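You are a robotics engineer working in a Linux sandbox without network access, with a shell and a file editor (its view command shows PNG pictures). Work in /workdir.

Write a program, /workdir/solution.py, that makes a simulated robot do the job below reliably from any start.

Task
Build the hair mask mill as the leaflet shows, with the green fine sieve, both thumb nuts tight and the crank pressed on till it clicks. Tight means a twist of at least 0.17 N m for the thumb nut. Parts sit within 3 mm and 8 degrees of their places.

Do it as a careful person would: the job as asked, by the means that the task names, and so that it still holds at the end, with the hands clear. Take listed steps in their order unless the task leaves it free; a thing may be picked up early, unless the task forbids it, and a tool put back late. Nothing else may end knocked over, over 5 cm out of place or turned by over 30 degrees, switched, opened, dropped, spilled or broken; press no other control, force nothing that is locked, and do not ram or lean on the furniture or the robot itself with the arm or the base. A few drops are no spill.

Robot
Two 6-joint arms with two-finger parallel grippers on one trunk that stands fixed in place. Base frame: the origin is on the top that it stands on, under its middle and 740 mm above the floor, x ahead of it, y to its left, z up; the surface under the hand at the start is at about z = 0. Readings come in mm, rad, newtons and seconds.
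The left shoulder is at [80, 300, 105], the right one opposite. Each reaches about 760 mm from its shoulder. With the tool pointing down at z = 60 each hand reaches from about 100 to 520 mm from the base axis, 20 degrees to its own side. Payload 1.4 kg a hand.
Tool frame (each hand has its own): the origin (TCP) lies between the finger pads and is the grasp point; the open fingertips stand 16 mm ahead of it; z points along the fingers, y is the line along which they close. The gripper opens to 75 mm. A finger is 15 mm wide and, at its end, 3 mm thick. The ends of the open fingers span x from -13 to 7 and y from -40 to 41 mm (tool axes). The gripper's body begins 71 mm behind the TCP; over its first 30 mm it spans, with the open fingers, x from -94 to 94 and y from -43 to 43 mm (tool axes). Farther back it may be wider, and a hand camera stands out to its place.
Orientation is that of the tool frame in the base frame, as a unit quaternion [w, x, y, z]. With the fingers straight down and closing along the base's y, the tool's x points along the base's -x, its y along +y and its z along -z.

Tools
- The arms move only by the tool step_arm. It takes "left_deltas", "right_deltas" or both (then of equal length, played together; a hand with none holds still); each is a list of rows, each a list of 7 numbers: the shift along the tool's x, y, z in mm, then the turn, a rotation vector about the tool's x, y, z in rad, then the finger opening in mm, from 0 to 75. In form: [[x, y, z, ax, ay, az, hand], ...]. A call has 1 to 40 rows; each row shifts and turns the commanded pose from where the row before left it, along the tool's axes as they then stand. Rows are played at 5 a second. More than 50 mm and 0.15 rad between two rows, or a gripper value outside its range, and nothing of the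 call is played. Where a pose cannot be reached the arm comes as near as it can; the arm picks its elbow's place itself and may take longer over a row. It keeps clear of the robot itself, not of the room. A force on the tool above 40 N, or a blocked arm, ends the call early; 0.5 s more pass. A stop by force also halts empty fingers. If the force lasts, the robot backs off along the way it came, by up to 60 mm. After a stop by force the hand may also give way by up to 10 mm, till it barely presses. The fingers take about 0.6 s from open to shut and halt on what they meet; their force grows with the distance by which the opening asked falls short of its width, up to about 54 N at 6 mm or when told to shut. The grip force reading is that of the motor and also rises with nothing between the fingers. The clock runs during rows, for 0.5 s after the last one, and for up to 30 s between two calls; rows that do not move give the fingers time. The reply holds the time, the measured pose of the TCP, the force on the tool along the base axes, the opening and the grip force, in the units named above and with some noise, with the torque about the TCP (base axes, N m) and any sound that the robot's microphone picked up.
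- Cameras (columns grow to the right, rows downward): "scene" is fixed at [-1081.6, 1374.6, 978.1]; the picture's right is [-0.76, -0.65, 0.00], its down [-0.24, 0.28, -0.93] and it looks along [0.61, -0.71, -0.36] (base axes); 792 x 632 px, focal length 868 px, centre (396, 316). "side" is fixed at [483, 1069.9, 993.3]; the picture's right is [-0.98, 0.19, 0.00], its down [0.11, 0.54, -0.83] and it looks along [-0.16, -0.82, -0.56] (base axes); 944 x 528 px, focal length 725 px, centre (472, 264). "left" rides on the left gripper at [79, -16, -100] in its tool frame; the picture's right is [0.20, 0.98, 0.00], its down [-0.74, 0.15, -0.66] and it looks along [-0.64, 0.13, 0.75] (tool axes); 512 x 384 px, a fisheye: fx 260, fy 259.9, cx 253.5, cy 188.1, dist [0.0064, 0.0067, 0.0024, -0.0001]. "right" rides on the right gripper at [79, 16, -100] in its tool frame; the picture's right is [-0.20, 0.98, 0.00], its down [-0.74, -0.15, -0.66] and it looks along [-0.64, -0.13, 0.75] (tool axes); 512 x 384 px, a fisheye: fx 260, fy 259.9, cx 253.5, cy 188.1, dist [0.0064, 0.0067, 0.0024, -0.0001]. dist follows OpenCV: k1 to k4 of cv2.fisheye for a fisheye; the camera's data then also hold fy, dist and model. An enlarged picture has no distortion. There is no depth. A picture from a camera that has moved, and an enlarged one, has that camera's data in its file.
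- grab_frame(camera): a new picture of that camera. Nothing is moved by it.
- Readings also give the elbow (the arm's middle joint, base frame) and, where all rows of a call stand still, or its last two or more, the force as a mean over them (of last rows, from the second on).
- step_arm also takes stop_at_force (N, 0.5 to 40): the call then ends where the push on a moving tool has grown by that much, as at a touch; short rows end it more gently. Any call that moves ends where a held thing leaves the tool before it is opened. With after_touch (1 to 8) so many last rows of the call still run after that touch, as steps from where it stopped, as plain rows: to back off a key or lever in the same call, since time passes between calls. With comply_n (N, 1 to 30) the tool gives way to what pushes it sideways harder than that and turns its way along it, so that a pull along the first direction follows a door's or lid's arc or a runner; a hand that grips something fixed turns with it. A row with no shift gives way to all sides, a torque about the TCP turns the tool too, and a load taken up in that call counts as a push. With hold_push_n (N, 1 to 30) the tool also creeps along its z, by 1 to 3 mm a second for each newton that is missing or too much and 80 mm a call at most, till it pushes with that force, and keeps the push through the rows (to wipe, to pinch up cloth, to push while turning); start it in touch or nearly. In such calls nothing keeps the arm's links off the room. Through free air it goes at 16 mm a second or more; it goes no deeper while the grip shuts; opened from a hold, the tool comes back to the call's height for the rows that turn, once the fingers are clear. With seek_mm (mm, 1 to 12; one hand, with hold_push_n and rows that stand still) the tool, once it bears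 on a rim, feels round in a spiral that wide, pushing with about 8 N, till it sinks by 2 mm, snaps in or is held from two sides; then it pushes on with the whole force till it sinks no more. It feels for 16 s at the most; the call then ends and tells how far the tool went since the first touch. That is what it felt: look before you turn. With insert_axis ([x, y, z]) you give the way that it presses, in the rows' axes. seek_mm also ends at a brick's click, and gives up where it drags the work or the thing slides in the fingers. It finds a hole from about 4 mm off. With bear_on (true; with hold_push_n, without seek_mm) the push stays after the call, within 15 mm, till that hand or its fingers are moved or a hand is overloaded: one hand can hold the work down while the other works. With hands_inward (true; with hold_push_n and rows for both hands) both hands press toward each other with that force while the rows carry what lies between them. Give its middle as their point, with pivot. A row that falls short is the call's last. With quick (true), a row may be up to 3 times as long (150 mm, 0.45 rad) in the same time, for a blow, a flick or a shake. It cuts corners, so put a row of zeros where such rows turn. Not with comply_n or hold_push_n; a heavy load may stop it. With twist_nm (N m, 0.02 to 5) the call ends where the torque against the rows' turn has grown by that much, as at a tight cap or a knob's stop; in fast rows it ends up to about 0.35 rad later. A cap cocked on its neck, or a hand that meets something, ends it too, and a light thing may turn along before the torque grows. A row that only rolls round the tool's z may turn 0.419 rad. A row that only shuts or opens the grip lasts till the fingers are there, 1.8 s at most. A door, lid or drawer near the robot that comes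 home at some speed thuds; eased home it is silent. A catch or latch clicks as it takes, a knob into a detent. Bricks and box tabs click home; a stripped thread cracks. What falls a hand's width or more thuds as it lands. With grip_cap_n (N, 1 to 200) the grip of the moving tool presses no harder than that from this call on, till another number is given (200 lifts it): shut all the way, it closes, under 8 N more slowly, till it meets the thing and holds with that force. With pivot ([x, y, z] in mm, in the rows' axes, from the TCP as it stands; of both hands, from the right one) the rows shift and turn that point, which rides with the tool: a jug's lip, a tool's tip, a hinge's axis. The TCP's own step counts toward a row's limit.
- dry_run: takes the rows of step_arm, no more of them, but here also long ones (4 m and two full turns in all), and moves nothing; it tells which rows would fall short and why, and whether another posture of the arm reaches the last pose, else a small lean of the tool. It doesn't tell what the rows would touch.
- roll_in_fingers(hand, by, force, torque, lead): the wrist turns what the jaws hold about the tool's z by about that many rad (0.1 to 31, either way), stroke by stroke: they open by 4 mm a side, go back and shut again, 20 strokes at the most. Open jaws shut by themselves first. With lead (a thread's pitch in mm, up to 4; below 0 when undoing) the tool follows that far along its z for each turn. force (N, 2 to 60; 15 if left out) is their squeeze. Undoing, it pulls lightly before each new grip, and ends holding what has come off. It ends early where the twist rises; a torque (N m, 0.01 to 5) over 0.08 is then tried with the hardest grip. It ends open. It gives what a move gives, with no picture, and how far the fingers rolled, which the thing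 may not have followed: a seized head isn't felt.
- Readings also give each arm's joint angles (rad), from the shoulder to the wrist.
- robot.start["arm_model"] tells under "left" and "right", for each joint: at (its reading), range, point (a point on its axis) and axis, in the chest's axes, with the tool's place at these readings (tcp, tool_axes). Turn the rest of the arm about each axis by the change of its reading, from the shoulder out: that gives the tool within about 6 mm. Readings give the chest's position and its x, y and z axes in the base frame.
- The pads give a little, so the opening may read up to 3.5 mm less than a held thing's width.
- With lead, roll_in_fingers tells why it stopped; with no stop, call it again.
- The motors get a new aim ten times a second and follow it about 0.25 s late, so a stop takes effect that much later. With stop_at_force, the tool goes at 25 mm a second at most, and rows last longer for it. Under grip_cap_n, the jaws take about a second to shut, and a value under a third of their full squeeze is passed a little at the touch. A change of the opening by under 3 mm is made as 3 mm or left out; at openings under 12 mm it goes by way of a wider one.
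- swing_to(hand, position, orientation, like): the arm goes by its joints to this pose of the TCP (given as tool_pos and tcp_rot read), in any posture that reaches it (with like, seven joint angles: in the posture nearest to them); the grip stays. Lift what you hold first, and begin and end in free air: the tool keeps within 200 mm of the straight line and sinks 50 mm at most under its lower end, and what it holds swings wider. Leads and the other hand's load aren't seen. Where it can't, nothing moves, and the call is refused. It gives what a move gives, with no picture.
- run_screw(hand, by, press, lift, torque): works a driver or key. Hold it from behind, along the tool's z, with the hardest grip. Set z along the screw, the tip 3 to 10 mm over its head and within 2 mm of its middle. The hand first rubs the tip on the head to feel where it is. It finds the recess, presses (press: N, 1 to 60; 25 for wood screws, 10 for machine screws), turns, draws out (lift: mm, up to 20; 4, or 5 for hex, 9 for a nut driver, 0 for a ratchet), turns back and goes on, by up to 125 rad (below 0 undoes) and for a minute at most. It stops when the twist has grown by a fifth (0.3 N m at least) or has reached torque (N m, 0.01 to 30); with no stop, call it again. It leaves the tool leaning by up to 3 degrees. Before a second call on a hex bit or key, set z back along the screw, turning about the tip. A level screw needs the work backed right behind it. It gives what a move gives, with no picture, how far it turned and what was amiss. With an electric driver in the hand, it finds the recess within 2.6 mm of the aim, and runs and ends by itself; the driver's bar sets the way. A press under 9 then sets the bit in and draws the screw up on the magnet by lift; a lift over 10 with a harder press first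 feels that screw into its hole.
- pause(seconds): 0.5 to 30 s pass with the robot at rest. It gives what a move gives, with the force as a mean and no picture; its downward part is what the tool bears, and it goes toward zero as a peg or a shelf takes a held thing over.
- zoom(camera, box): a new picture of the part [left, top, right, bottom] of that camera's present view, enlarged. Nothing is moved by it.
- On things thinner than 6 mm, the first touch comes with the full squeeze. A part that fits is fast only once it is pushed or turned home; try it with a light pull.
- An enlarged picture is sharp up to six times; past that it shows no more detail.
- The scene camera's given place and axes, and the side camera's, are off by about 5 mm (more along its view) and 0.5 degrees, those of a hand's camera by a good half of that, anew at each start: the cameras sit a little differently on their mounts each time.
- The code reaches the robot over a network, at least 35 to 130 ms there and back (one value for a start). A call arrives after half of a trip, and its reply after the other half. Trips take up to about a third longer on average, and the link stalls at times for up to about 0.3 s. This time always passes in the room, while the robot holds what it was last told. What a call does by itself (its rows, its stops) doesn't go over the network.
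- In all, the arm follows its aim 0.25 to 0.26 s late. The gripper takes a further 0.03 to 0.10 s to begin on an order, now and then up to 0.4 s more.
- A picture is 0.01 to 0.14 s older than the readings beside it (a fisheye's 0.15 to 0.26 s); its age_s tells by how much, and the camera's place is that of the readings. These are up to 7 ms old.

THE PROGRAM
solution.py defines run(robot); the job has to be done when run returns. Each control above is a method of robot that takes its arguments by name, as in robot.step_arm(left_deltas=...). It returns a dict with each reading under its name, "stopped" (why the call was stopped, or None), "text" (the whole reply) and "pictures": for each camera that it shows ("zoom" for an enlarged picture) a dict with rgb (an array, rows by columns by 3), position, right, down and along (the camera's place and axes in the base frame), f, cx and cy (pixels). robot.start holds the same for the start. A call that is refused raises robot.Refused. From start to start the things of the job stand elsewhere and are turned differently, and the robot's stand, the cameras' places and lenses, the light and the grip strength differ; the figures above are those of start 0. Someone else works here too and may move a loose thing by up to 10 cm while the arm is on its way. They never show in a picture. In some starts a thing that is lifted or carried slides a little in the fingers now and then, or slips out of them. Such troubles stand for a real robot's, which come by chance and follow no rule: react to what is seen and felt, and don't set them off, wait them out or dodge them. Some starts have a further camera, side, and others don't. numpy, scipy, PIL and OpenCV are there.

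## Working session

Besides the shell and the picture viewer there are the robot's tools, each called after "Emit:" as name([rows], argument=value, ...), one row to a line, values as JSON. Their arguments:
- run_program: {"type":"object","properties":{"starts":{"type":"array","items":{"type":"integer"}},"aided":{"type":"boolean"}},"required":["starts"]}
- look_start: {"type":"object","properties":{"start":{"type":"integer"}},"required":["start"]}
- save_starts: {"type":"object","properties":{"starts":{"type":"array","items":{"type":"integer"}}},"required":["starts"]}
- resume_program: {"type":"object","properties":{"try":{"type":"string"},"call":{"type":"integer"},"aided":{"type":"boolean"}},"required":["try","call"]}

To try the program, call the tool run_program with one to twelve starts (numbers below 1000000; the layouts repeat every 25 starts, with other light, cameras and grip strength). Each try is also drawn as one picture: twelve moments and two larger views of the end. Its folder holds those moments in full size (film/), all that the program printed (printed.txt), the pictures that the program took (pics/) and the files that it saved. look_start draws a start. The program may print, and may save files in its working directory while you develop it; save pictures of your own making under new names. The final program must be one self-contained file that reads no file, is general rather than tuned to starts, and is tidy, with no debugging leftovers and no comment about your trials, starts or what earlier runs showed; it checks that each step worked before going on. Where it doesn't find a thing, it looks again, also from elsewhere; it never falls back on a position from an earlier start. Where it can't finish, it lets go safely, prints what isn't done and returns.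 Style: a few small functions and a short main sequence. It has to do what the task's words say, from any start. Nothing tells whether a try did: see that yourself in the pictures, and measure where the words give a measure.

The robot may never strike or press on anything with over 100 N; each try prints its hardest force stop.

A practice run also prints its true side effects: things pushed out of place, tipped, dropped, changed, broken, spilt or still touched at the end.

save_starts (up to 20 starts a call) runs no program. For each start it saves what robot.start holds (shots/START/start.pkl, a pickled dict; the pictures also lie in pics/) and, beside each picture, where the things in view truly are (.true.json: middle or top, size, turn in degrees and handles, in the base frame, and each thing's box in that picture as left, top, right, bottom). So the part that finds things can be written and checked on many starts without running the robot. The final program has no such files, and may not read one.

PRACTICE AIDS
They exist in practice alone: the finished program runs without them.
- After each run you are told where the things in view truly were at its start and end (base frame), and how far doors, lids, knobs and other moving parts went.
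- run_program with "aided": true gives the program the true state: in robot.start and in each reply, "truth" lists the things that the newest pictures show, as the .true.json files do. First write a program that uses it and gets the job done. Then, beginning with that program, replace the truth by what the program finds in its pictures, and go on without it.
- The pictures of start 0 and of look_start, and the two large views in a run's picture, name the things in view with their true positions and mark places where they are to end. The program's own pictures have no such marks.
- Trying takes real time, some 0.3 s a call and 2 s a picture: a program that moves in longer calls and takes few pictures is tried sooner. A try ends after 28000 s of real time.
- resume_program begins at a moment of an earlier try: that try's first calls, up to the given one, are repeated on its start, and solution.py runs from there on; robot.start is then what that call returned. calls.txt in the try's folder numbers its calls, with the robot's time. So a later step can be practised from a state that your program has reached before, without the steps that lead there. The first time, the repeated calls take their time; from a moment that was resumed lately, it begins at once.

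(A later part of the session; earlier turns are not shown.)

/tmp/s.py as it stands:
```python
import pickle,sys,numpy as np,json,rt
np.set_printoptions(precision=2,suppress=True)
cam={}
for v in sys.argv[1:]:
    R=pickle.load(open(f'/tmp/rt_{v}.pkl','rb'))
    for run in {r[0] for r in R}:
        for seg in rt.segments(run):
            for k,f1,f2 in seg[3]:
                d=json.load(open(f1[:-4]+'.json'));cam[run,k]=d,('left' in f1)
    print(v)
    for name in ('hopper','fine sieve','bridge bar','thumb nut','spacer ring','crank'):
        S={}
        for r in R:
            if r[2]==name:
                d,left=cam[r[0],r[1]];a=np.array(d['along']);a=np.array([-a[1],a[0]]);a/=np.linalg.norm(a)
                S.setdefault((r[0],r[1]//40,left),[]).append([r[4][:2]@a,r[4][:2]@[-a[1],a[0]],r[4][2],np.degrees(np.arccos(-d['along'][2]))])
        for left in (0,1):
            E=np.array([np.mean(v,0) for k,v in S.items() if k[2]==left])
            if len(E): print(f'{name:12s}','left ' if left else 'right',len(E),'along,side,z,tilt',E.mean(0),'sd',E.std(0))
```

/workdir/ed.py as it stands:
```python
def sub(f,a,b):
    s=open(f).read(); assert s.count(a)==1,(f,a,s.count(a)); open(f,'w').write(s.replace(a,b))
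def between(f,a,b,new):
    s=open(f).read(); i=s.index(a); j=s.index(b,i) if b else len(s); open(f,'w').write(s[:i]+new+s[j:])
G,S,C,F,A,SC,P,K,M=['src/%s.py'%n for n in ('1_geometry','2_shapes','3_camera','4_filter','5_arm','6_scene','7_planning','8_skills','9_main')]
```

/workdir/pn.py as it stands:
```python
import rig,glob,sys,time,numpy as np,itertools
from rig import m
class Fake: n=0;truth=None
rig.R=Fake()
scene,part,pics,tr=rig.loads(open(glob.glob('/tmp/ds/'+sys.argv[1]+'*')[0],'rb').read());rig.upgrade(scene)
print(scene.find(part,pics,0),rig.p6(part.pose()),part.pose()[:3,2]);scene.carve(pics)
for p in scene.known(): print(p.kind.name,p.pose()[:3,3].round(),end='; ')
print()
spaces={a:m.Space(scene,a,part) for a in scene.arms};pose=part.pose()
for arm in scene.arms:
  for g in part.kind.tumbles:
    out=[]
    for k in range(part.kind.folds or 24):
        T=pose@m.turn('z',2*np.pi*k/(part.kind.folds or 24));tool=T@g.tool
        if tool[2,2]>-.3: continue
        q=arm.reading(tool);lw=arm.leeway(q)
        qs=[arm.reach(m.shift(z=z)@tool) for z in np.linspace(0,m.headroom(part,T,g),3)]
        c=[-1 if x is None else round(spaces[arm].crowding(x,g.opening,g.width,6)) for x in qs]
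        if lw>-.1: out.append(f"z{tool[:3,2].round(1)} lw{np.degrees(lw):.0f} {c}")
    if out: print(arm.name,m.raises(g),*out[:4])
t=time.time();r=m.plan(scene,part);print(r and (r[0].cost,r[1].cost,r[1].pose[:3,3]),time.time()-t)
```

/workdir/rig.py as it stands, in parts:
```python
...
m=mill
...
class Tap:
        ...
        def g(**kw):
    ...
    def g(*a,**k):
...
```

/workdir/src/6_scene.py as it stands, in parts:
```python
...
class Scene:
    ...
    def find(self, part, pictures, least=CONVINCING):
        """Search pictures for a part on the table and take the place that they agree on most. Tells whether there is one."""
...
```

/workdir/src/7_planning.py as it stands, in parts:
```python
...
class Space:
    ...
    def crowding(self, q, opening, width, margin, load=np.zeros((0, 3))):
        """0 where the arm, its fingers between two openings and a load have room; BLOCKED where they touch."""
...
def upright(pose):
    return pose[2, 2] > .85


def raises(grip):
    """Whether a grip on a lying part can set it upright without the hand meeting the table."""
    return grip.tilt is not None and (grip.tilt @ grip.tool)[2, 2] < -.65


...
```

```bash
cd /workdir && ./r ds.py 051; ls /tmp/ds | grep 051 | tr '\n' ' '; cat > /tmp/e.py <<'E'
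from ed import *
sub('pn.py','''        c=[-1 if x is None else round(spaces[arm].crowding(x,g.opening,g.width,6)) for x in qs]''','''        c=[-1 if x is None else round(spaces[arm].crowding(x,g.opening,g.width,6)) for x in qs]
        room=scene.room;scene.room=room*0+99;c+=[-1 if qs[0] is None else round(spaces[arm].crowding(qs[0],g.opening,g.width,6))];scene.room=room''')
sub('pn.py',"if out: print(arm.name,m.raises(g),*out[:4])","if out: print(arm.name,m.raises(g),*sorted(out,key=lambda s:eval(s[s.rindex('['):])[0]%1000)[:3])")
sub('pn.py',"for g in part.kind.tumbles:","for g in (part.kind.grips if m.upright(pose) else part.kind.tumbles):")
sub('pn.py',"print(scene.find(","part.refuted=[];print(scene.find(")
E
./r /tmp/e.py; ./r pn.py 051_615_0582 | cut -c1-250;  ./r pn.py 051_601_0186 | cut -c1-250; grep -E "DROP at|find|plan |>>|grip 0|rel " runs/051_start617/log.txt | awk '$1>320 && $1<470' | cut -c1-200
```

```text
049_415_0515.pkl 051_601_0186.pkl 051_601_0282.pkl 051_601_0371.pkl 051_601_0460.pkl 051_603_0143.pkl 051_603_0758.pkl 051_603_0893.pkl 051_603_0981.pkl 051_603_1070.pkl 051_603_1159.pkl 051_605_0203.pkl 051_605_0844.pkl 051_609_0247.pkl 051_609_0258.pkl 051_609_0363.pkl 051_609_0594.pkl 051_609_0945.pkl 051_612_0054.pkl 051_612_0189.pkl 051_612_0216.pkl 051_612_0809.pkl 051_612_0816.pkl 051_612_0835.pkl 051_612_0932.pkl 051_614_0326.pkl 051_614_0358.pkl 051_614_0460.pkl 051_614_0485.pkl 051_614_0557.pkl 051_614_0653.pkl 051_615_0365.pkl 051_615_0582.pkl 051_615_0589.pkl 051_615_0684.pkl 051_615_0741.pkl 051_616_0284.pkl 051_616_0372.pkl 051_616_0469.pkl 051_616_0571.pkl 051_617_0138.pkl 051_617_0208.pkl 051_617_0333.pkl 051_617_0370.pkl 051_617_0419.pkl 051_617_0461.pkl 051_621_0274.pkl 051_621_0819.pkl 051_621_0914.pkl 051_621_1015.pkl 051_621_1108.pkl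 True [470.  -25.9  11.2 -98.7  44.2  98.7] [-0.67  0.75  0.  ]
stand [324.  51.   0.]; cup [325.  51.  15.]; hopper [324.  51.  74.]; fine sieve [324.  52.  77.]; paddle [323.  52.  80.]; bridge bar [324.  51. 120.]; thumb nut [323. 110. 131.]; thumb nut [470. -26.  11.]; spacer ring [ 478. -104.   -0.]; crank [
right True z[ 0.4 -0.5 -0.7] lw8 [51, 45, 41, 51] z[ 0.6 -0.4 -0.7] lw35 [61, 55, 48, 61] z[ 0.9 -0.1 -0.4] lw38 [66, 68, 67, 66]
right True z[ 0.4 -0.5 -0.7] lw8 [39, 35, 36, 38] z[ 0.6 -0.4 -0.7] lw23 [44, 39, 39, 44] z[ 0.7 -0.3 -0.6] lw23 [50, 44, 42, 50]
right True z[ 0.4 -0.4 -0.8] lw9 [48, 38, 38, 48] z[ 0.5 -0.3 -0.8] lw38 [60, 50, 45, 60] z[ 0.7 -0.1 -0.7] lw39 [63, 58, 51, 63]
right True z[ 0.4 -0.4 -0.8] lw9 [41, 39, 39, 38] z[ 0.5 -0.3 -0.8] lw27 [46, 42, 41, 46] z[ 0.7 -0.1 -0.7] lw27 [48, 39, 40, 48]
right True z[ 0.3 -0.3 -0.9] lw10 [43, 38, 38, 41] z[ 0.5 -0.2 -0.9] lw36 [53, 41, 38, 53] z[ 0.6 -0.  -0.8] lw36 [63, 51, 45, 63]
right True z[ 0.6 -0.  -0.8] lw30 [44, 40, 39, 44] z[ 0.5 -0.2 -0.9] lw30 [45, 42, 39, 44] z[ 0.9  0.2 -0.4] lw28 [48, 49, 41, 48]
right False z[ 0.3  0.  -0.9] lw31 [39, 3, 35, 39] z[ 0.5  0.2 -0.8] lw31 [45, 37, 34, 45] z[ 0.1 -0.2 -1. ] lw9 [46, 43, 45, 36]
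right False z[ 0.8  0.4 -0.5] lw32 [44, 42, 42, 44] z[ 0.5  0.2 -0.8] lw35 [44, 41, 41, 44] z[ 0.7  0.3 -0.7] lw34 [46, 41, 40, 46]
right False z[ 0.4  0.3 -0.9] lw26 [38, 3, 2, 38] z[ 0.5  0.5 -0.7] lw27 [43, 37, 3, 43] z[ 0.6  0.6 -0.5] lw27 [46, 43, 3, 46]
right False z[ 0.6  0.6 -0.5] lw35 [40, 41, 40, 40] z[ 0.5  0.5 -0.7] lw38 [41, 41, 40, 41] z[ 0.4  0.3 -0.9] lw40 [44, 44, 42, 36]
right False z[-0.2  0.2 -1. ] lw-3 [37, 34, 32, 1] z[ 0.4  0.8 -0.5] lw23 [40, 37, 0, 40] z[ 0.3  0.7 -0.7] lw21 [41, 4, 2, 39]
right False z[ 0.3  0.7 -0.7] lw44 [46, 12, 10, 36] z[ 0.4  0.8 -0.5] lw40 [53, 37, 3, 50] z[ 0.2  0.5 -0.8] lw46 [58, 28, 27, 31]
right False z[-0.3  0.6 -0.7] lw1 [64, 64, 64, 0] z[ 0.   0.9 -0.4] lw2 [69, 35, 33, 36] z[-0.1  0.9 -0.5] lw-1 [-1, -1, -1, -1]
right False z[ 0.   0.9 -0.4] lw20 [125, 120, 103, 59] z[-0.1  0.9 -0.5] lw27 [155, 141, 96, 61] z[-0.2  0.8 -0.6] lw21 [179, 159, 124, 56]
right False z[-0.1  0.9 -0.3] lw14 [175, 167, 154, 62] z[-0.2  0.9 -0.4] lw21 [200, 187, 169, 67] z[-0.3  0.8 -0.5] lw-2 [215, 196, 183, 63]
left True z[ 0.4 -0.5 -0.7] lw65 [39, 35, 36, 38] z[ 0.3 -0.6 -0.7] lw62 [43, 11, 12, 34] z[ 0.6 -0.4 -0.7] lw69 [44, 39, 39, 44]
left True z[ 0.4 -0.4 -0.8] lw53 [41, 39, 39, 38] z[ 0.5 -0.3 -0.8] lw57 [46, 42, 41, 46] z[ 0.7 -0.1 -0.7] lw61 [48, 39, 40, 48]
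left True z[ 0.6 -0.  -0.8] lw47 [44, 40, 39, 44] z[ 0.5 -0.2 -0.9] lw44 [45, 42, 39, 44] z[ 0.3 -0.3 -0.9] lw39 [46, 46, 49, 37]
left False z[ 0.8  0.4 -0.5] lw18 [44, 42, 42, 44] z[ 0.5  0.2 -0.8] lw15 [44, 41, 41, 44] z[ 0.7  0.3 -0.7] lw18 [46, 41, 40, 46]
None 1.0105819702148438
True [ 219.8 -478.2   16.9  131.7  -13.6  110.5] [ 0.96 -0.2  -0.17]
stand [347.   4.   0.]; cup [347.   5.  15.]; hopper [347.   5.  74.]; fine sieve [349.   5.  77.]; paddle [ 220. -478.   17.]; bridge bar [218. 156.   0.]; thumb nut [234.  45.  -0.]; thumb nut [357. 248.  -0.]; spacer ring [ 246. -291.   -0.]; cran
right False z[-0.5  0.1 -0.8] lw-1 [68, 62, 54, 0]
right False z[-0.3  0.1 -0.9] lw12 [76, 76, 76, 0]
right False z[-0.1  0.  -1. ] lw24 [84, 84, 84, 0]
right False z[ 0.1 -0.  -1. ] lw37 [38, 38, 38, 0]
None 0.7600724697113037
 321   grip 0 -> 23.4 32.2
 327       DROP at row 4
 328  >> Trying again: the right arm was stopped: DROPPED.
 330   grip 0 -> 0.0 0.1
 333   >> dropped_home False [0.79]
 345   find bridge bar True w0.54 [414.  98.  -0.] true [404.0, 107.0, 5.0] y-135.0 t0 0.5s
 345  plan bridge bar right z[ 0.25  0.23 -0.94] y[-0.69  0.73 -0.  ] at [414.  98.  -0.] c0.3 -> right z[ 0.01  0.34 -0.94] y[-1.    0.03  0.  ] at [ 334. -107.  120.] c0.3 0.5s
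 351   find bridge bar True w1.18 [411. 101.   0.] true [404.0, 107.0, 5.0] y-135.0 t0 0.8s
 358   grip 0 -> 23.4 31.8
 365  >> Trying again: the right arm was stopped: stopped in row 6 (right hand): the held thing left the tool; the commanded pose is now the measured one.
 367   grip 0 -> 0.0 0.1
 370   >> dropped_home False [0.85]
 392   find bridge bar True w0.68 [434.  97.  -0.] true [427.0, 103.0, 5.0] y-152.0 t0 0.7s
 392  plan bridge bar right z[ 0.45  0.22 -0.87] y[-0.44  0.9  -0.  ] at [434.  97.  -0.] c0.6 -> right z[ 0.01  0.5  -0.87] y[-1.    0.03  0.  ] at [ 334. -107.  120.] c0.7 0.4s
 400   find bridge bar True w1.06 [433.  97.   1.] true [427.0, 103.0, 5.0] y-152.0 t0 0.8s
 407   grip 0 -> 23.4 31.4
 414  >> Trying again: the right arm was stopped: stopped in row 7 (right hand): the held thing left the tool; the commanded pose is now the measured one.
 416   grip 0 -> 0.0 0.1
 419   >> dropped_home False [0.76]
 461   find bridge bar True w0.38 [450.  56.   6.] true [442.0, 67.0, 12.0] y-153.0 t90 1.4s
 461  plan bridge bar NONE 0.4s
```

```bash
cd /workdir && ls src bak && wc -l src/*.py && cat cfg.json && diff -r src bak/c15 | head -300
```

```text
bak:
c10
c11
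c12
c13
c14
c15
c6
c7
c8
c9
exp_band.py
exp_drop.py
exp_movestand.py
sol_a.py
sol_b.py
src_1721
src_ctx5_start
stub.py

src:
1_geometry.py
2_shapes.py
3_camera.py
4_filter.py
5_arm.py
6_scene.py
7_planning.py
8_skills.py
9_main.py
  211 src/1_geometry.py
  131 src/2_shapes.py
  142 src/3_camera.py
   47 src/4_filter.py
  268 src/5_arm.py
  272 src/6_scene.py
  221 src/7_planning.py
  366 src/8_skills.py
  114 src/9_main.py
 1772 total
{"skip":0,"keep":0,"drop":[3,4,5,6,7,8,9],"rows":[3,10],"seed":2,"odds":[3,4,2]}
diff -r src/2_shapes.py bak/c15/2_shapes.py
49,52c49
<     """Grips from above with the fingertips down to a height; the tool leans about the line it closes along.
< 
<     Leaning far back puts the camera straight over the part, from where heights are hard to judge.
<     """
---
>     """Grips from above with the fingertips down to a height; the tool leans about the line it closes along."""
54c51
<                  @ turn("y", np.pi - lean) @ shift(z=4 - FINGERTIP), width, min(width + 18, 75), cost + 2 * lean ** 2 + (lean < -20 * DEG))
---
>                  @ turn("y", np.pi - lean) @ shift(z=4 - FINGERTIP), width, min(width + 18, 75), cost + 2 * lean ** 2)
116,117c113
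<     Kind("fine sieve", SIEVE, lambda warm, rosy, light: (.3 * np.minimum(warm, 0) - rosy) / .35 * (warm > -.75), 0,
<          grips(0, 12, 7.6, [0]),
---
>     Kind("fine sieve", SIEVE, lambda warm, rosy, light: -rosy / .4, 0, grips(0, 12, 7.6, [0]),
126,127c122
<     Kind("spacer ring", RING, lambda warm, rosy, light: -warm / 1.1 * (rosy < .4) * (rosy > .3 + .4 * warm), 0,
<          grips(0, 1.8, 20.5, [0]),
---
>     Kind("spacer ring", RING, lambda warm, rosy, light: -warm / 1.1 * (rosy < .4), 0, grips(0, 1.8, 20.5, [0]),
129c124
<     Kind("crank", CRANK, lambda warm, rosy, light: -rosy / .9 * (warm > -.75), 1, grips(2, 2.5, 18.8, [0, 180]),
---
>     Kind("crank", CRANK, lambda warm, rosy, light: -rosy / .9, 1, grips(2, 2.5, 18.8, [0, 180]),
diff -r src/6_scene.py bak/c15/6_scene.py
5,6d4
< CONVINCING = .12  # the least weight of sightings that put a part somewhere new
< SAME_PLACE = 35
20c18
<         self.near, self.fallen, self.searches, self.refuted = WORKPLACE, False, 0, []
---
>         self.near, self.fallen, self.searches = WORKPLACE, False, 0
187,192d184
<     def likelihood(self, part, centre):
<         """How likely a part is to be at a place: not among the other things, not far off, and not where it was missed."""
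<         remoteness = norm((centre - part.near)[:2]) / 250 * (part.searches > 0)
<         doubts = sum(norm(centre - place) < SAME_PLACE for place in part.refuted) + (self.clearance(centre[None])[0] < 0)
<         return .2 ** doubts / (1 + remoteness ** 2)
< 
194,196c186,187
<         """(Weight, pose) for each place on the table where a picture seems to show a part and no other part explains it."""
<         others = cKDTree(np.vstack([apply(other.pose(), other.shape.points) for other in self.known()
<                                     if other not in (part, self.stand)] + [[0, 0, -99]]))
---
>         """(Weight, pose) for each free place on the table where a picture seems to show a part."""
>         others = [other.centre(other.pose()) for other in self.known() if other is not part and not other.parent]
199c190
<             free = part is self.stand or others.query(np.linspace(eye, part.centre(T), 150), distance_upper_bound=7)[0].min() > 6
---
>             free = all(norm(part.centre(T) - centre) > 12 for centre in others)
202c193
<                 trust = np.sqrt(quality * picture.focal[0] / norm(part.centre(T) - eye)) * self.likelihood(part, part.centre(T))
---
>                 detail = picture.focal[0] / norm(part.centre(T) - eye)
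206c197
<                     found.append((trust * (fit.score - GOOD_FIT) * (fit.count > 25), T))
---
>                     found.append((np.sqrt(quality * detail) * (fit.score - GOOD_FIT) * (fit.count > 25), T))
209,210c200,201
<     def find(self, part, pictures, least=CONVINCING):
<         """Search pictures for a part on the table and take the place that they agree on most. Tells whether there is one."""
---
>     def find(self, part, pictures):
>         """Search pictures for a part on the table and take the place that they agree on most."""
218,224c209,211
<         weight, first, T = max(ranked, key=lambda entry: entry[0], default=(0, 0, np.eye(4)))
<         part.place, part.score, self.weight = None, 1., weight
<         if hints and norm(part.centre(T) - centre) > SAME_PLACE:
<             part.refuted.append(centre)
<         elif hints:
<             least = 0
<         if weight > least:
---
>         part.place, part.score = None, 1.
>         if ranked:
>             _, first, T = max(ranked, key=lambda entry: entry[0])
228c215
<         return weight > least
---
>         return bool(ranked)
diff -r src/8_skills.py bak/c15/8_skills.py
64,65c64
<         if scene.find(part, pictures, least=0):
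<             part.near = part.pose()[:3, 3]
---
>         scene.find(part, pictures)
96,98c95
<     if not scene.find(part, pictures, least=0):
<         raise Trouble(f"the {part.kind.name} was not found")
<     scene.carve(pictures)
---
>     raise Trouble(f"the {part.kind.name} was not found")
205d201
<     part.near = part.pose()[:3, 3]
diff -r src/9_main.py bak/c15/9_main.py
17c17
<     if part.parent is scene.stand and not part.kind.snaps:
---
>     if part.parent is scene.stand:
25c25,26
<     last = part.parent and part.pose()
---
>     if part.parent is not None:
>         part.near, part.fallen, part.parent, part.place = arm.pose()[:3, 3] * [1, 1, 0], True, None, None
29,38d29
<     if part.parent and not dropped_home(scene, part, second, last):
<         part.near, part.fallen, part.parent, part.place = last[:3, 3] * [1, 1, 0], True, None, None
< 
< 
< def dropped_home(scene, part, hold, last):
<     """Whether a part that left the fingers right over its seat has fallen onto it."""
<     if part.kind.snaps:
<         return part.parent is scene.stand
<     over = hold.seat is not None and scene.stand.place is not None and norm((last - hold.pose)[:2, 3]) < 20
<     return over and seated(scene, hold.arm, part, hold.seat)
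51a43
>         return second.seat is not None
57c49
<     return part.parent is scene.stand
---
>         return False
65a58
>             thing.near = thing.pose()[:3, 3]
68d60
<             part.refuted.append(part.centre(part.pose()))
```

```bash
cd /workdir && cat src/1_geometry.py src/2_shapes.py src/3_camera.py
```

```text
"""Build the hair mask mill with two soft arms, guided by the hand cameras.

Lengths are in mm and angles in rad. A pose is a 4 x 4 matrix.
"""
import contextlib
import copy
import functools
import itertools
from dataclasses import dataclass, replace

import cv2
import numpy as np
from scipy.linalg import block_diag
from scipy.ndimage import binary_erosion, distance_transform_edt, label, map_coordinates
from scipy.spatial import ConvexHull, cKDTree
from scipy.spatial.transform import Rotation

DEG = np.pi / 180
norm = np.linalg.norm


class Trouble(Exception):
    """A step did not work out."""


# ---------------------------------------------------------------- poses

def shift(x=0.0, y=0.0, z=0.0):
    T = np.eye(4)
    T[:3, 3] = x, y, z
    return T


def turn(axis, angle):
    i, j = {"x": (1, 2), "y": (2, 0), "z": (0, 1)}[axis]
    T = np.eye(4)
    T[i, i] = T[j, j] = np.cos(angle)
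    T[j, i] = np.sin(angle)
    T[i, j] = -T[j, i]
    return T


def twist(v):
    """The pose of a shift and a rotation vector."""
    T = shift(*v[:3])
    T[:3, :3] = cv2.Rodrigues(np.array(v[3:], float))[0]
    return T


def untwist(T):
    return np.r_[T[:3, 3], Rotation.from_matrix(T[:3, :3]).as_rotvec()]


def about(point, T):
    """A motion T carried out about a point."""
    return shift(*point) @ T @ shift(*-np.array(point))


def inv(T):
    out = np.eye(4)
    out[:3, :3] = T[:3, :3].T
    out[:3, 3] = -T[:3, 3] @ T[:3, :3]
    return out


def apply(T, points):
    return np.asarray(points, float) @ T[:3, :3].T + T[:3, 3]


def unit(v):
    return v / (norm(v, axis=-1, keepdims=True) + 1e-12)


def slopes(function, x, step=1e-5):
    """The Jacobian of a function at x."""
    y = function(x)
    return np.stack([(function(x + d) - y) / step for d in np.eye(len(x)) * step], -1)


# ---------------------------------------------------------------- shapes
# An edge sample is a row: point, tangent, the normals of its two faces, and whether it is a crease.

def carried(T, edges):
    """Edge samples after a motion."""
    return np.c_[apply(T, edges[:, :3]), edges[:, 3:12] @ np.kron(np.eye(3), T[:3, :3].T), edges[:, 12]]


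class Lathe:
    """A profile of (r, z) corners swept round a point or round a core rectangle."""

    def __init__(self, profile, at=np.eye(4), core=(0, 0), hole=False):
        self.profile, self.core = np.array(profile, float), np.array(core, float)
        self.at, self.hole = at, hole
        self.low = self.profile[:, 1].min()
        cells = np.round((self.profile - [0, self.low]) * 10 + [0, 1]).astype(np.int32)
        self.section = cv2.fillPoly(np.zeros(cells.max(0)[::-1] + 2, np.uint8), [cells], 1)

    def holds(self, points):
        X = apply(inv(self.at), points)
        r = norm(np.maximum(abs(X[:, :2]) - self.core, 0), axis=1)
        rows, columns = self.section.shape
        return self.section[np.clip((X[:, 2] - self.low) * 10 + 1.5, 0, rows - 1).astype(int),
                            np.minimum(r * 10 + .5, columns - 1).astype(int)] > 0

    def ring(self, angles):
        out = np.c_[np.cos(angles), np.sin(angles), 0 * angles]
        return np.sign(out) * [*self.core, 0], out

    def edges(self):
        up, rows = np.array([0, 0, 1.]), []
        runs = np.roll(self.profile, -1, 0) - self.profile
        faces = unit(runs[:, ::-1] * [1, -1])

        def normal(k, out):
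            return out * faces[k, 0] + up * faces[k, 1]

        for k, ((r, z), (dr, dz)) in enumerate(zip(self.profile, runs)):
            if r > 0:
                centre, out = self.ring(midpoints(4 * np.clip(int(r * .8), 1, 16)) * 2 * np.pi)
                for axis, sign in itertools.product((0, 1), (1, -1)):
                    along = np.outer(midpoints(self.core[axis]) * 2 - 1, np.eye(3)[axis] * self.core[axis])
                    side = np.eye(3)[1 - axis] * sign
                    centre = np.r_[centre, along + side * self.core[1 - axis]]
                    out = np.r_[out, along * 0 + side]
                rows.append(np.c_[centre + out * r + up * z, np.cross(up, out), normal(k - 1, out),
                                  normal(k, out), np.full(len(out), faces[k - 1] @ faces[k] < .75)])
            if abs(faces[k, 0]) > .3 and 2 * r + dr > 0:
                angles = midpoints(48) * 2 * np.pi
                centre, out = self.ring(angles)
                before, after = (normal(k, self.ring(angles + d)[1]) for d in (-np.pi / 48, np.pi / 48))
                for t in midpoints(np.hypot(dr, dz) / 2):
                    rows.append(np.c_[centre + out * (r + t * dr) + up * (z + t * dz),
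                                      unit(out * dr + up * dz), before, after, np.zeros(48)])
        edges = np.concatenate(rows)
        edges[:, 6:12] *= -1 if self.hole else 1
        return carried(self.at, edges)


class Block:
    """The convex hull of some corners."""
    hole = False

    def __init__(self, corners):
        self.hull = ConvexHull(corners)

    def holds(self, points):
        planes = self.hull.equations
        return (points @ planes[:, :3].T + planes[:, 3] < 0).all(1)

    def edges(self):
        hull, rows = self.hull, []
        for f, g in ((f, g) for f, others in enumerate(hull.neighbors) for g in others if f < g):
            m, n = hull.equations[[f, g], :3]
            if m @ n < .97:
                a, b = hull.points[np.intersect1d(hull.simplices[f], hull.simplices[g])]
                rows += [np.r_[a + t * (b - a), unit(b - a), m, n, m @ n < .75] for t in midpoints(norm(b - a) / 2)]
        return np.array(rows)


class Placed:
    """A shape at a pose, as one solid of a larger shape."""
    hole = False

    def __init__(self, shape, at):
        self.shape, self.at = shape, at

    def holds(self, points):
        return self.shape.holds(apply(inv(self.at), points))

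    def edges(self):
        return carried(self.at, self.shape.edges)


class Shape:
    """Solids and holes, laid over one another in turn."""

    def __init__(self, tinted, *others):
        self.solids = [*tinted, *others]
        self.edges = np.concatenate([solid.edges() for solid in self.solids])
        patch = np.concatenate([solid.edges()[:, :3] for solid in tinted])
        self.patch = patch[ConvexHull(patch).vertices]
        self.points = self.edges[:, :3]
        self.low, self.high = self.points.min(0), self.points.max(0)
        self.middle = self.points.mean(0)
        self.radius = norm(self.points - self.middle, axis=1).max()

    def holds(self, points):
        near = ((points > self.low - .5) & (points < self.high + .5)).all(-1)
        X = points[near]
        inside = np.zeros(len(X), bool)
        for solid in self.solids:
            inside = inside & ~solid.holds(X) if solid.hole else inside | solid.holds(X)
        near[near] = inside
        return near


def midpoints(count):
    count = int(np.ceil(count))
    return (np.arange(count) + .5) / max(count, 1)


def tube(outer, z0, z1, inner=0):
    return [(inner, z0), (outer, z0), (outer, z1), (inner, z1)]


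def pin(r, z0, z1, chamfer):
    return [(0, z0), (r, z0), (r, z1 - chamfer), (r - chamfer, z1), (0, z1)]


def box(xs, ys, zs):
    return list(itertools.product(xs, ys, zs))
# ---------------------------------------------------------------- the kit and the gripper
# A part's origin is the middle of its underside. The first solids of a shape have the part's own colour.

POST_X, STUD_TOP, FINGERTIP = 60, 140, 15
POST = [(0, 14.5), (6.95, 14.5), (6.95, 112.2), *pin(2.93, 112.2, STUD_TOP, 1)[1:]]
STAND = Shape([Lathe([(0, 3.5), (18.2, 3.5), (18.2, 13.3), (17, 14.5), (0, 14.5)], core=(61.5, 27.4))],
              Lathe(tube(29.9, 14.5, 19.3, 27.4)), Lathe(POST, shift(-POST_X)), Lathe(POST, shift(POST_X)))
CUP = Shape([Lathe([(0, 0), (25, 0), (29, 58), (26.85, 58), (23, 3), (0, 3)])])
HOPPER = Shape([Lathe([(21.9, 0), (30, 0), (30, 16), (45, 46), (41.8, 46), (26.9, 16), (26.9, 3), (21.9, 3)]),
                *(Block(box((43 * s, 72 * s), (-11, 11), (38, 46))) for s in (1, -1))],
               *(Lathe(tube(3.63, 38, 46), shift(x), hole=True) for x in (-POST_X, POST_X)))
SIEVE = Shape([Lathe(tube(26, 0, 3, 23.5)), Lathe(pin(3.8, 3, 26, 1.35))], Lathe(tube(23.5, 0, 2.7)))
PADDLE = Shape([Lathe(tube(8, 0, 35)), Lathe(pin(4.6, 35, 72, 1.3)),
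                *(Block(apply(turn("z", a * DEG) @ shift(z=5.8) @ turn("x", 53 * DEG),
                              box((6, 23.4), (-6.2, 6.2), (-1.3, 1.3)))) for a in (0, 120, 240))])
BAR = Shape([Block(box((-73, 73), (-12, 12), (0, 10)))],
            *(Lathe(tube(r, 0, 10), shift(x), hole=True) for x, r in ((-POST_X, 3.6), (0, 5.5), (POST_X, 3.6))))
NUT = Shape([Lathe([(3.5, 1), (4.9, 0), (7.5, 0), (7.5, 3), (11.2, 3.6), (11.2, 13), (10.7, 14), (3.5, 14)])])
RING = Shape([Lathe([(5.5, 0), (10.25, 0), (10.25, 8.4), (9.65, 9), (6.3, 9), (5.5, 8.2)])])
CRANK = Shape([Block([(x + r * np.cos(a), s * (9.4 - r + r * np.sin(a)), z) for s in (1, -1) for z in (0, 13.8)
                      for x, r, first in ((37, 9, 0), (-6.8, 3.2, 90))
                      for a in np.linspace(first, first + 90, 5) * DEG])],
              Lathe([(0, 14.8), (7.55, 14.8), (10.1, 19.8), (10.1, 33), (7.55, 38), (0, 38)], shift(36.2)))
BODY = Shape([Block(box((-92, 10), (-50, 50), (-95, -58)))])


def finger_blocks(side, opening):
    tip, knee, root = (box((back, 7), side * (opening / 2 + np.array(thickness)), [z]) for back, thickness, z in
                       ((-5.7, (.25, 2.9), FINGERTIP), (-25.8, (.25, 7.5), -11.6), (-71, (4.7, 25), -54.1)))
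    return [Block(tip + knee), Block(knee + root)]


@functools.cache
def fingers(opening):
    return Shape(finger_blocks(1, opening) + finger_blocks(-1, opening))


@dataclass(eq=False)
class Grip:
    """The tool's pose in a part's frame, the width it holds, the width it opens to and how awkward it is."""
    tool: np.ndarray
    width: float
    opening: float
    cost: float
    tilt: np.ndarray = None  # for a grip that only turns a part up: how far short of upright it sets it down


def grips(x, low, width, headings, cost=0., leans=(0, 10, 20, 30, 40, -15, -27, -38)):
    """Grips from above with the fingertips down to a height; the tool leans about the line it closes along.

    Leaning far back puts the camera straight over the part, from where heights are hard to judge.
    """
    return [Grip(shift(x, 0, low + 4 * np.cos(lean) + 6 * abs(np.sin(lean))) @ turn("z", heading * DEG)
                 @ turn("y", np.pi - lean) @ shift(z=4 - FINGERTIP), width, min(width + 18, 75), cost + 2 * lean ** 2 + (lean < -20 * DEG))
            for heading in headings for lean in np.array(leans) * DEG]


UPRIGHT = (np.eye(4),)
ON_SIDE = tuple(shift(z=9.7) @ turn("x", side * 90 * DEG) for side in (1, -1))


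def side_grips():
    """Grips on the crank as it lies on its side. Those on its knob can turn it nearly upright, from where it drops."""
    knob = [Grip(shift(36.2, 0, 27) @ turn("x", side * slant * DEG) @ turn("z", heading * DEG) @ turn("y", np.pi)
                 @ shift(z=5 - FINGERTIP), 20.2, 38, 0., about((0, 9.4 * side, 0), turn("x", -side * 18 * DEG)))
            for side in (1, -1) for heading in (90, -90) for slant in (48, 56, 64, 78, 90, 105)]
    return knob + [replace(grip, tool=shift(z=6.9) @ inv(rest) @ grip.tool) for rest in ON_SIDE
                   for grip in grips(2, 4, 13.8, [0, 180], leans=(0, 15, 28, 40))]


def tipped(shape, angle):
    """The pose of a shape on the table when it has tipped over its rim by some degrees, about y."""
    T = turn("y", angle * DEG)
    x, _, z = shape.points[apply(T, shape.points)[:, 2].argmin()]
    return shift(x) @ T @ shift(-x, 0, -z)


def toppled(shape, height, width, short, *angles):
    """How a part may lie after a fall, and grips across its axis that can set it down a little short of upright."""
    ways = [(more, 4) for more in (-8, 0, 8, 22, 35, 50)] + [(78, -1), (86, -1)] * (180 in angles)
    tools = [shift(z=height) @ turn("y", np.pi - ((short + angles[0]) / 2 + np.sign(short) * more) * DEG)
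             @ turn("z", roll) @ shift(z=depth - FINGERTIP) for more, depth in ways for roll in (0, np.pi)]
    return {"falls": tuple(tipped(shape, angle) for angle in angles),
            "tumbles": [Grip(tool, width, min(width + 18, 75), 0., tipped(shape, short)) for tool in tools]}


@dataclass(eq=False)
class Kind:
    """A sort of part: how it looks, how it is held and where it goes on the stand."""
    name: str
    shape: Shape
    tint: callable          # about 1 for its colour, from a pixel's warmth, rosiness and lightness
    folds: int              # how many turns about its z look the same; 0 if all do
    grips: list = ()
    seats: list = ()        # its places in the stand's frame
    mouths: tuple = ()      # at what heights above its seat it has to be lined up, with which part and how closely
    rests: tuple = UPRIGHT  # the ways it may lie on the table
    tumbles: list = ()      # the grips for when it does not stand upright
    falls: tuple = ()       # more ways it may lie, after a fall
    spares: list = ()       # grips that only serve on the table
    squeeze: float = 35
    proud: float = 0        # how far above its seat it stays until it is screwed home
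    snaps: bool = False
    faintest: float = .33   # the poorest fit of its edges that still shows it on its seat


THUMB_NUT = Kind("thumb nut", NUT, lambda warm, rosy, light: warm / .8, 0, grips(0, 3, 22.4, [0]),
                 [shift(-POST_X, 0, 130), shift(POST_X, 0, 130)], [(10, "stand", .5)], proud=6.2,
                 **toppled(NUT, 8.5, 22.4, 22, 90, 180))
KIT = [
    Kind("stand", STAND, lambda warm, rosy, light: -warm / 1.25, 2),
    Kind("cup", CUP, lambda warm, rosy, light: rosy / .9, 0, grips(0, 45, 57.5, [0]),
         [shift(z=14.5)], [(4.8, "stand", 1)], squeeze=20, **toppled(CUP, 35, 55.5, 20, 86, 180)),
    Kind("hopper", HOPPER, lambda warm, rosy, light: (.3 - warm) / .42 * (light > -.9) * (warm > -.9), 2,
         grips(-62, 36, 22, [0]), [shift(z=74)], [(28, "stand", .6)], spares=grips(-62, 36, 22, [180], 1)),
    Kind("fine sieve", SIEVE, lambda warm, rosy, light: (.3 * np.minimum(warm, 0) - rosy) / .35 * (warm > -.75), 0,
         grips(0, 12, 7.6, [0]),
         [shift(z=77)], [(13, "hopper", 1.2)], **toppled(SIEVE, 1.5, 52, 62, 135)),
    Kind("paddle", PADDLE, lambda warm, rosy, light: -light / .9, 3, grips(0, 21, 16, range(0, 120, 15)),
         [shift(z=80) @ turn("z", -87.5 * DEG)], [(23, "fine sieve", .6)], faintest=.22,
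         spares=grips(0, 54, 9.2, range(0, 120, 15), 0, (-15, -30, -42, -54)), **toppled(PADDLE, 25, 16, -17, -100)),
    Kind("bridge bar", BAR, lambda warm, rosy, light: warm / .9, 2, grips(0, 1.8, 24, [0]) + grips(30, 1.8, 24, [0, 180], 2),
         [shift(z=120)], [(32, "paddle", .8), (20, "stand", .8)], spares=grips(60, 1.8, 24, [0, 180], 5)),
    THUMB_NUT,
    THUMB_NUT,
    Kind("spacer ring", RING, lambda warm, rosy, light: -warm / 1.1 * (rosy < .4) * (rosy > .3 + .4 * warm), 0,
         grips(0, 1.8, 20.5, [0]),
         [shift(z=130)], [(22, "paddle", .7)], **toppled(RING, 4.5, 20.5, 35, 90)),
    Kind("crank", CRANK, lambda warm, rosy, light: -rosy / .9 * (warm > -.75), 1, grips(2, 2.5, 18.8, [0, 180]),
         [shift(z=139)], [(13, "paddle", .8)], UPRIGHT + ON_SIDE, side_grips(), snaps=True),
]
# ---------------------------------------------------------------- pictures

COMPASS = np.c_[np.cos(midpoints(16) * 2 * np.pi), np.sin(midpoints(16) * 2 * np.pi)]


class Picture:
    """A plain (fisheye) or enlarged (pinhole) picture of a hand camera."""

    def __init__(self, data, arm):
        self.rgb, self.arm, self.q, self.width = data["rgb"], arm, arm.q, arm.width
        self.size = np.array(self.rgb.shape[1::-1])
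        self.focal = np.array([data["f"], data.get("fy", data["f"])])
        self.centre = np.array([data["cx"], data["cy"]]) - .5
        self.lens = np.r_[data["dist"][::-1], 1] if "dist" in data else None

    def project(self, X):
        if self.lens is None:
            scale = 1 / np.maximum(X[..., 2], 1e-3)
        else:
            r = np.hypot(X[..., 0], X[..., 1]) + 1e-9
            angle = np.arctan2(r, X[..., 2])
            scale = angle * np.polyval(self.lens, angle ** 2) / r
        return X[..., :2] * scale[..., None] * self.focal + self.centre

    def ray(self, pixel):
        x = (pixel - self.centre) / self.focal
        if self.lens is None:
            return unit(np.r_[x, 1])
        angle = norm(x)
        for _ in range(6):
            angle = norm(x) / np.polyval(self.lens, angle ** 2)
        return np.r_[unit(x) * np.sin(angle), np.cos(angle)]

    def shows(self, X, border=4):
        u = self.project(X)
        return (u > border).all(-1) & (u < self.size - border).all(-1) & (X[..., 2] > .5 * norm(X, axis=-1))

    def smooth(self):
        """The picture with less grain and stronger colours."""
        image = cv2.GaussianBlur(self.rgb.astype(np.float32), (0, 0), 1.0)
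        return 2 * image - image.mean(2, keepdims=True)

    def colours(self):
        """How warm, how rosy and how light each pixel is; all are 0 for the table's wood."""
        red, green, blue = np.log(cv2.GaussianBlur(self.rgb / self.arm.wood, (0, 0), .7) + .04).transpose(2, 0, 1)
        return 1.3 * red + green - 2.3 * blue, 2.3 * red - 3.6 * green + 1.3 * blue, (red + green + blue) / 3

    def wood(self, least):
        """Where the table shows. Glare makes it look less warm, nearly like the walls."""
        warm, rosy, light = self.colours
        return (cv2.GaussianBlur(warm, (0, 0), 1.5) > least) & (warm < .65) & (abs(rosy) < .3) & (light > -.8)

    def table(self):
        """Where the bare table surely shows: in large patches with the wood's colour and its grain."""
        warm = self.colours[0]
        grain = np.minimum(abs(cv2.GaussianBlur(warm, (0, 0), 1.2) - cv2.GaussianBlur(warm, (0, 0), 4)), .1)
        sure = cv2.morphologyEx(self.wood(.03).astype(np.uint8), cv2.MORPH_CLOSE, np.ones((35, 35))) > 0
        labels = label(binary_erosion(self.wood(-.3) & sure, iterations=2))[0]
        areas, grains = np.bincount(labels.ravel()), np.bincount(labels.ravel(), grain.ravel())
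        return (labels > 0) & ((areas > 3000) & (grains > .02 * areas))[labels]

    def edge_peaks(self, pixels, normals, reach):
        """Strength (0 to 1) and place of the edges that cross each normal."""
        steps, image = np.arange(-reach - 2, reach + 3.), self.smooth
        line = pixels[:, None] + normals[:, None] * steps[:, None]
        beside = (normals[:, ::-1] * [1, -1])[:, None]
        a, b, c = (cv2.remap(image, (line + k * beside).astype(np.float32), None, cv2.INTER_LINEAR,
                             borderMode=cv2.BORDER_REPLICATE) for k in (-1.5, 0, 1.5))
        colour, askew = (a + b + c) / 3, norm(c - a, axis=2)[:, 2:-2] / 3
        slope = norm(colour[:, 2:] - colour[:, :-2], axis=2) / 2
        a, b, c = slope[:, :-2], slope[:, 1:-1], slope[:, 2:]
        peak = (b > a) & (b >= c) & (askew < .6 * b)
        faint = .05 * (colour[:, 2:-2].mean(2) + 25)
        return peak * b ** 2 / (b ** 2 + faint ** 2), steps[2:-2] + peak * .5 * (a - c) / np.minimum(a - 2 * b + c, -1e-9)


def visible_edges(shape, T, screens):
    """The edge samples that a camera at the origin sees of a shape at T, past the (shape, pose) screens."""
    E = shape.edges
    sight = unit(inv(T)[:3, 3] - E[:, :3])
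    a, b = (sight * E[:, 6:9]).sum(1), (sight * E[:, 9:12]).sum(1)
    facing = (a * b <= 0) | ((E[:, 12] > 0) & (a > 0) & (b > 0))
    E, sight = E[facing], sight[facing]
    steps = np.r_[.7, 1.3, np.arange(2, 20.), np.arange(20, 80, 1.7), np.linspace(80, norm(apply(T, shape.middle)), 40)]
    rays = (E[:, :3] + .3 * unit(E[:, 6:9] + E[:, 9:12]))[:, None] + sight[:, None] * steps[:, None]
    hidden = shape.holds(rays).any(1)
    for screen, pose in screens:
        hidden[~hidden] = screen.holds(apply(inv(pose) @ T, rays[~hidden])).any(1)
    return E[~hidden]


class Outline:
    """The edges found in one picture near those of a shape."""

    def __init__(self, picture, edges, T, reach):
        self.picture, self.points = picture, edges[:, :3]
        X = apply(T, self.points)
        self.pixels = picture.project(X)
        along = picture.project(X + edges[:, 3:6] @ T[:3, :3].T * .1) - self.pixels
        self.normals = unit(along[:, ::-1] * [1, -1])
        self.scale = picture.focal[0] / norm(X, axis=1)
        self.strength, self.place = picture.edge_peaks(self.pixels, self.normals, int(2 * reach * self.scale.max()) + 3)

    def offsets(self, T):
        return ((self.picture.project(apply(T, self.points)) - self.pixels) * self.normals).sum(1)

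    def match(self, T, reach):
        """For each sample: how well it lies on an edge, the miss in pixels, and the miss's weight."""
        spread = np.maximum(.6 * reach * self.scale, .9)
        miss = self.place - self.offsets(T)[:, None]
        merit = self.strength * np.exp(-.5 * (miss / spread[:, None]) ** 2)
        best = np.arange(len(miss)), merit.argmax(1)
        return merit[best], miss[best], merit[best] / np.maximum(spread, .25 * self.scale) ** 2 / max(4, len(miss) / 30)


@dataclass
class Fit:
    """A pose, how well it lies on the edges (0 to 1), their hold on it, their pull and how many samples told so."""
    pose: np.ndarray
    score: float = 0.
    information: np.ndarray = None
    pull: np.ndarray = None
    count: int = 1


def fit_edges(pictures, shape, T, prior, stiffness, screens, reach):
    """Refine a shape's pose T in the camera's frame; a spring ties it to the prior pose."""
    for span in (reach, reach / 2, min(reach / 3, .8), .5):
        edges = visible_edges(shape, T, screens)
        shown = [(picture, edges[picture.shows(apply(T, edges[:, :3]))]) for picture in pictures]
        outlines = [Outline(picture, part, T, span) for picture, part in shown if len(part) > 5]
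        if not outlines:
            return Fit(T)
        J = np.concatenate([slopes(lambda v: o.offsets(T @ twist(v)), np.zeros(6)) for o in outlines])
        for k in range(5):
            merit, miss, weight = np.concatenate([o.match(T, span * .85 ** k) for o in outlines], axis=1)
            information = J.T @ (J * weight[:, None])
            pull = J.T @ (weight * miss) - stiffness @ untwist(inv(prior) @ T)
            T = T @ twist(np.linalg.solve(stiffness + information, pull))
    return Fit(T, merit.sum() / (len(merit) + 5), information, stiffness @ untwist(inv(prior) @ T), len(merit))
```

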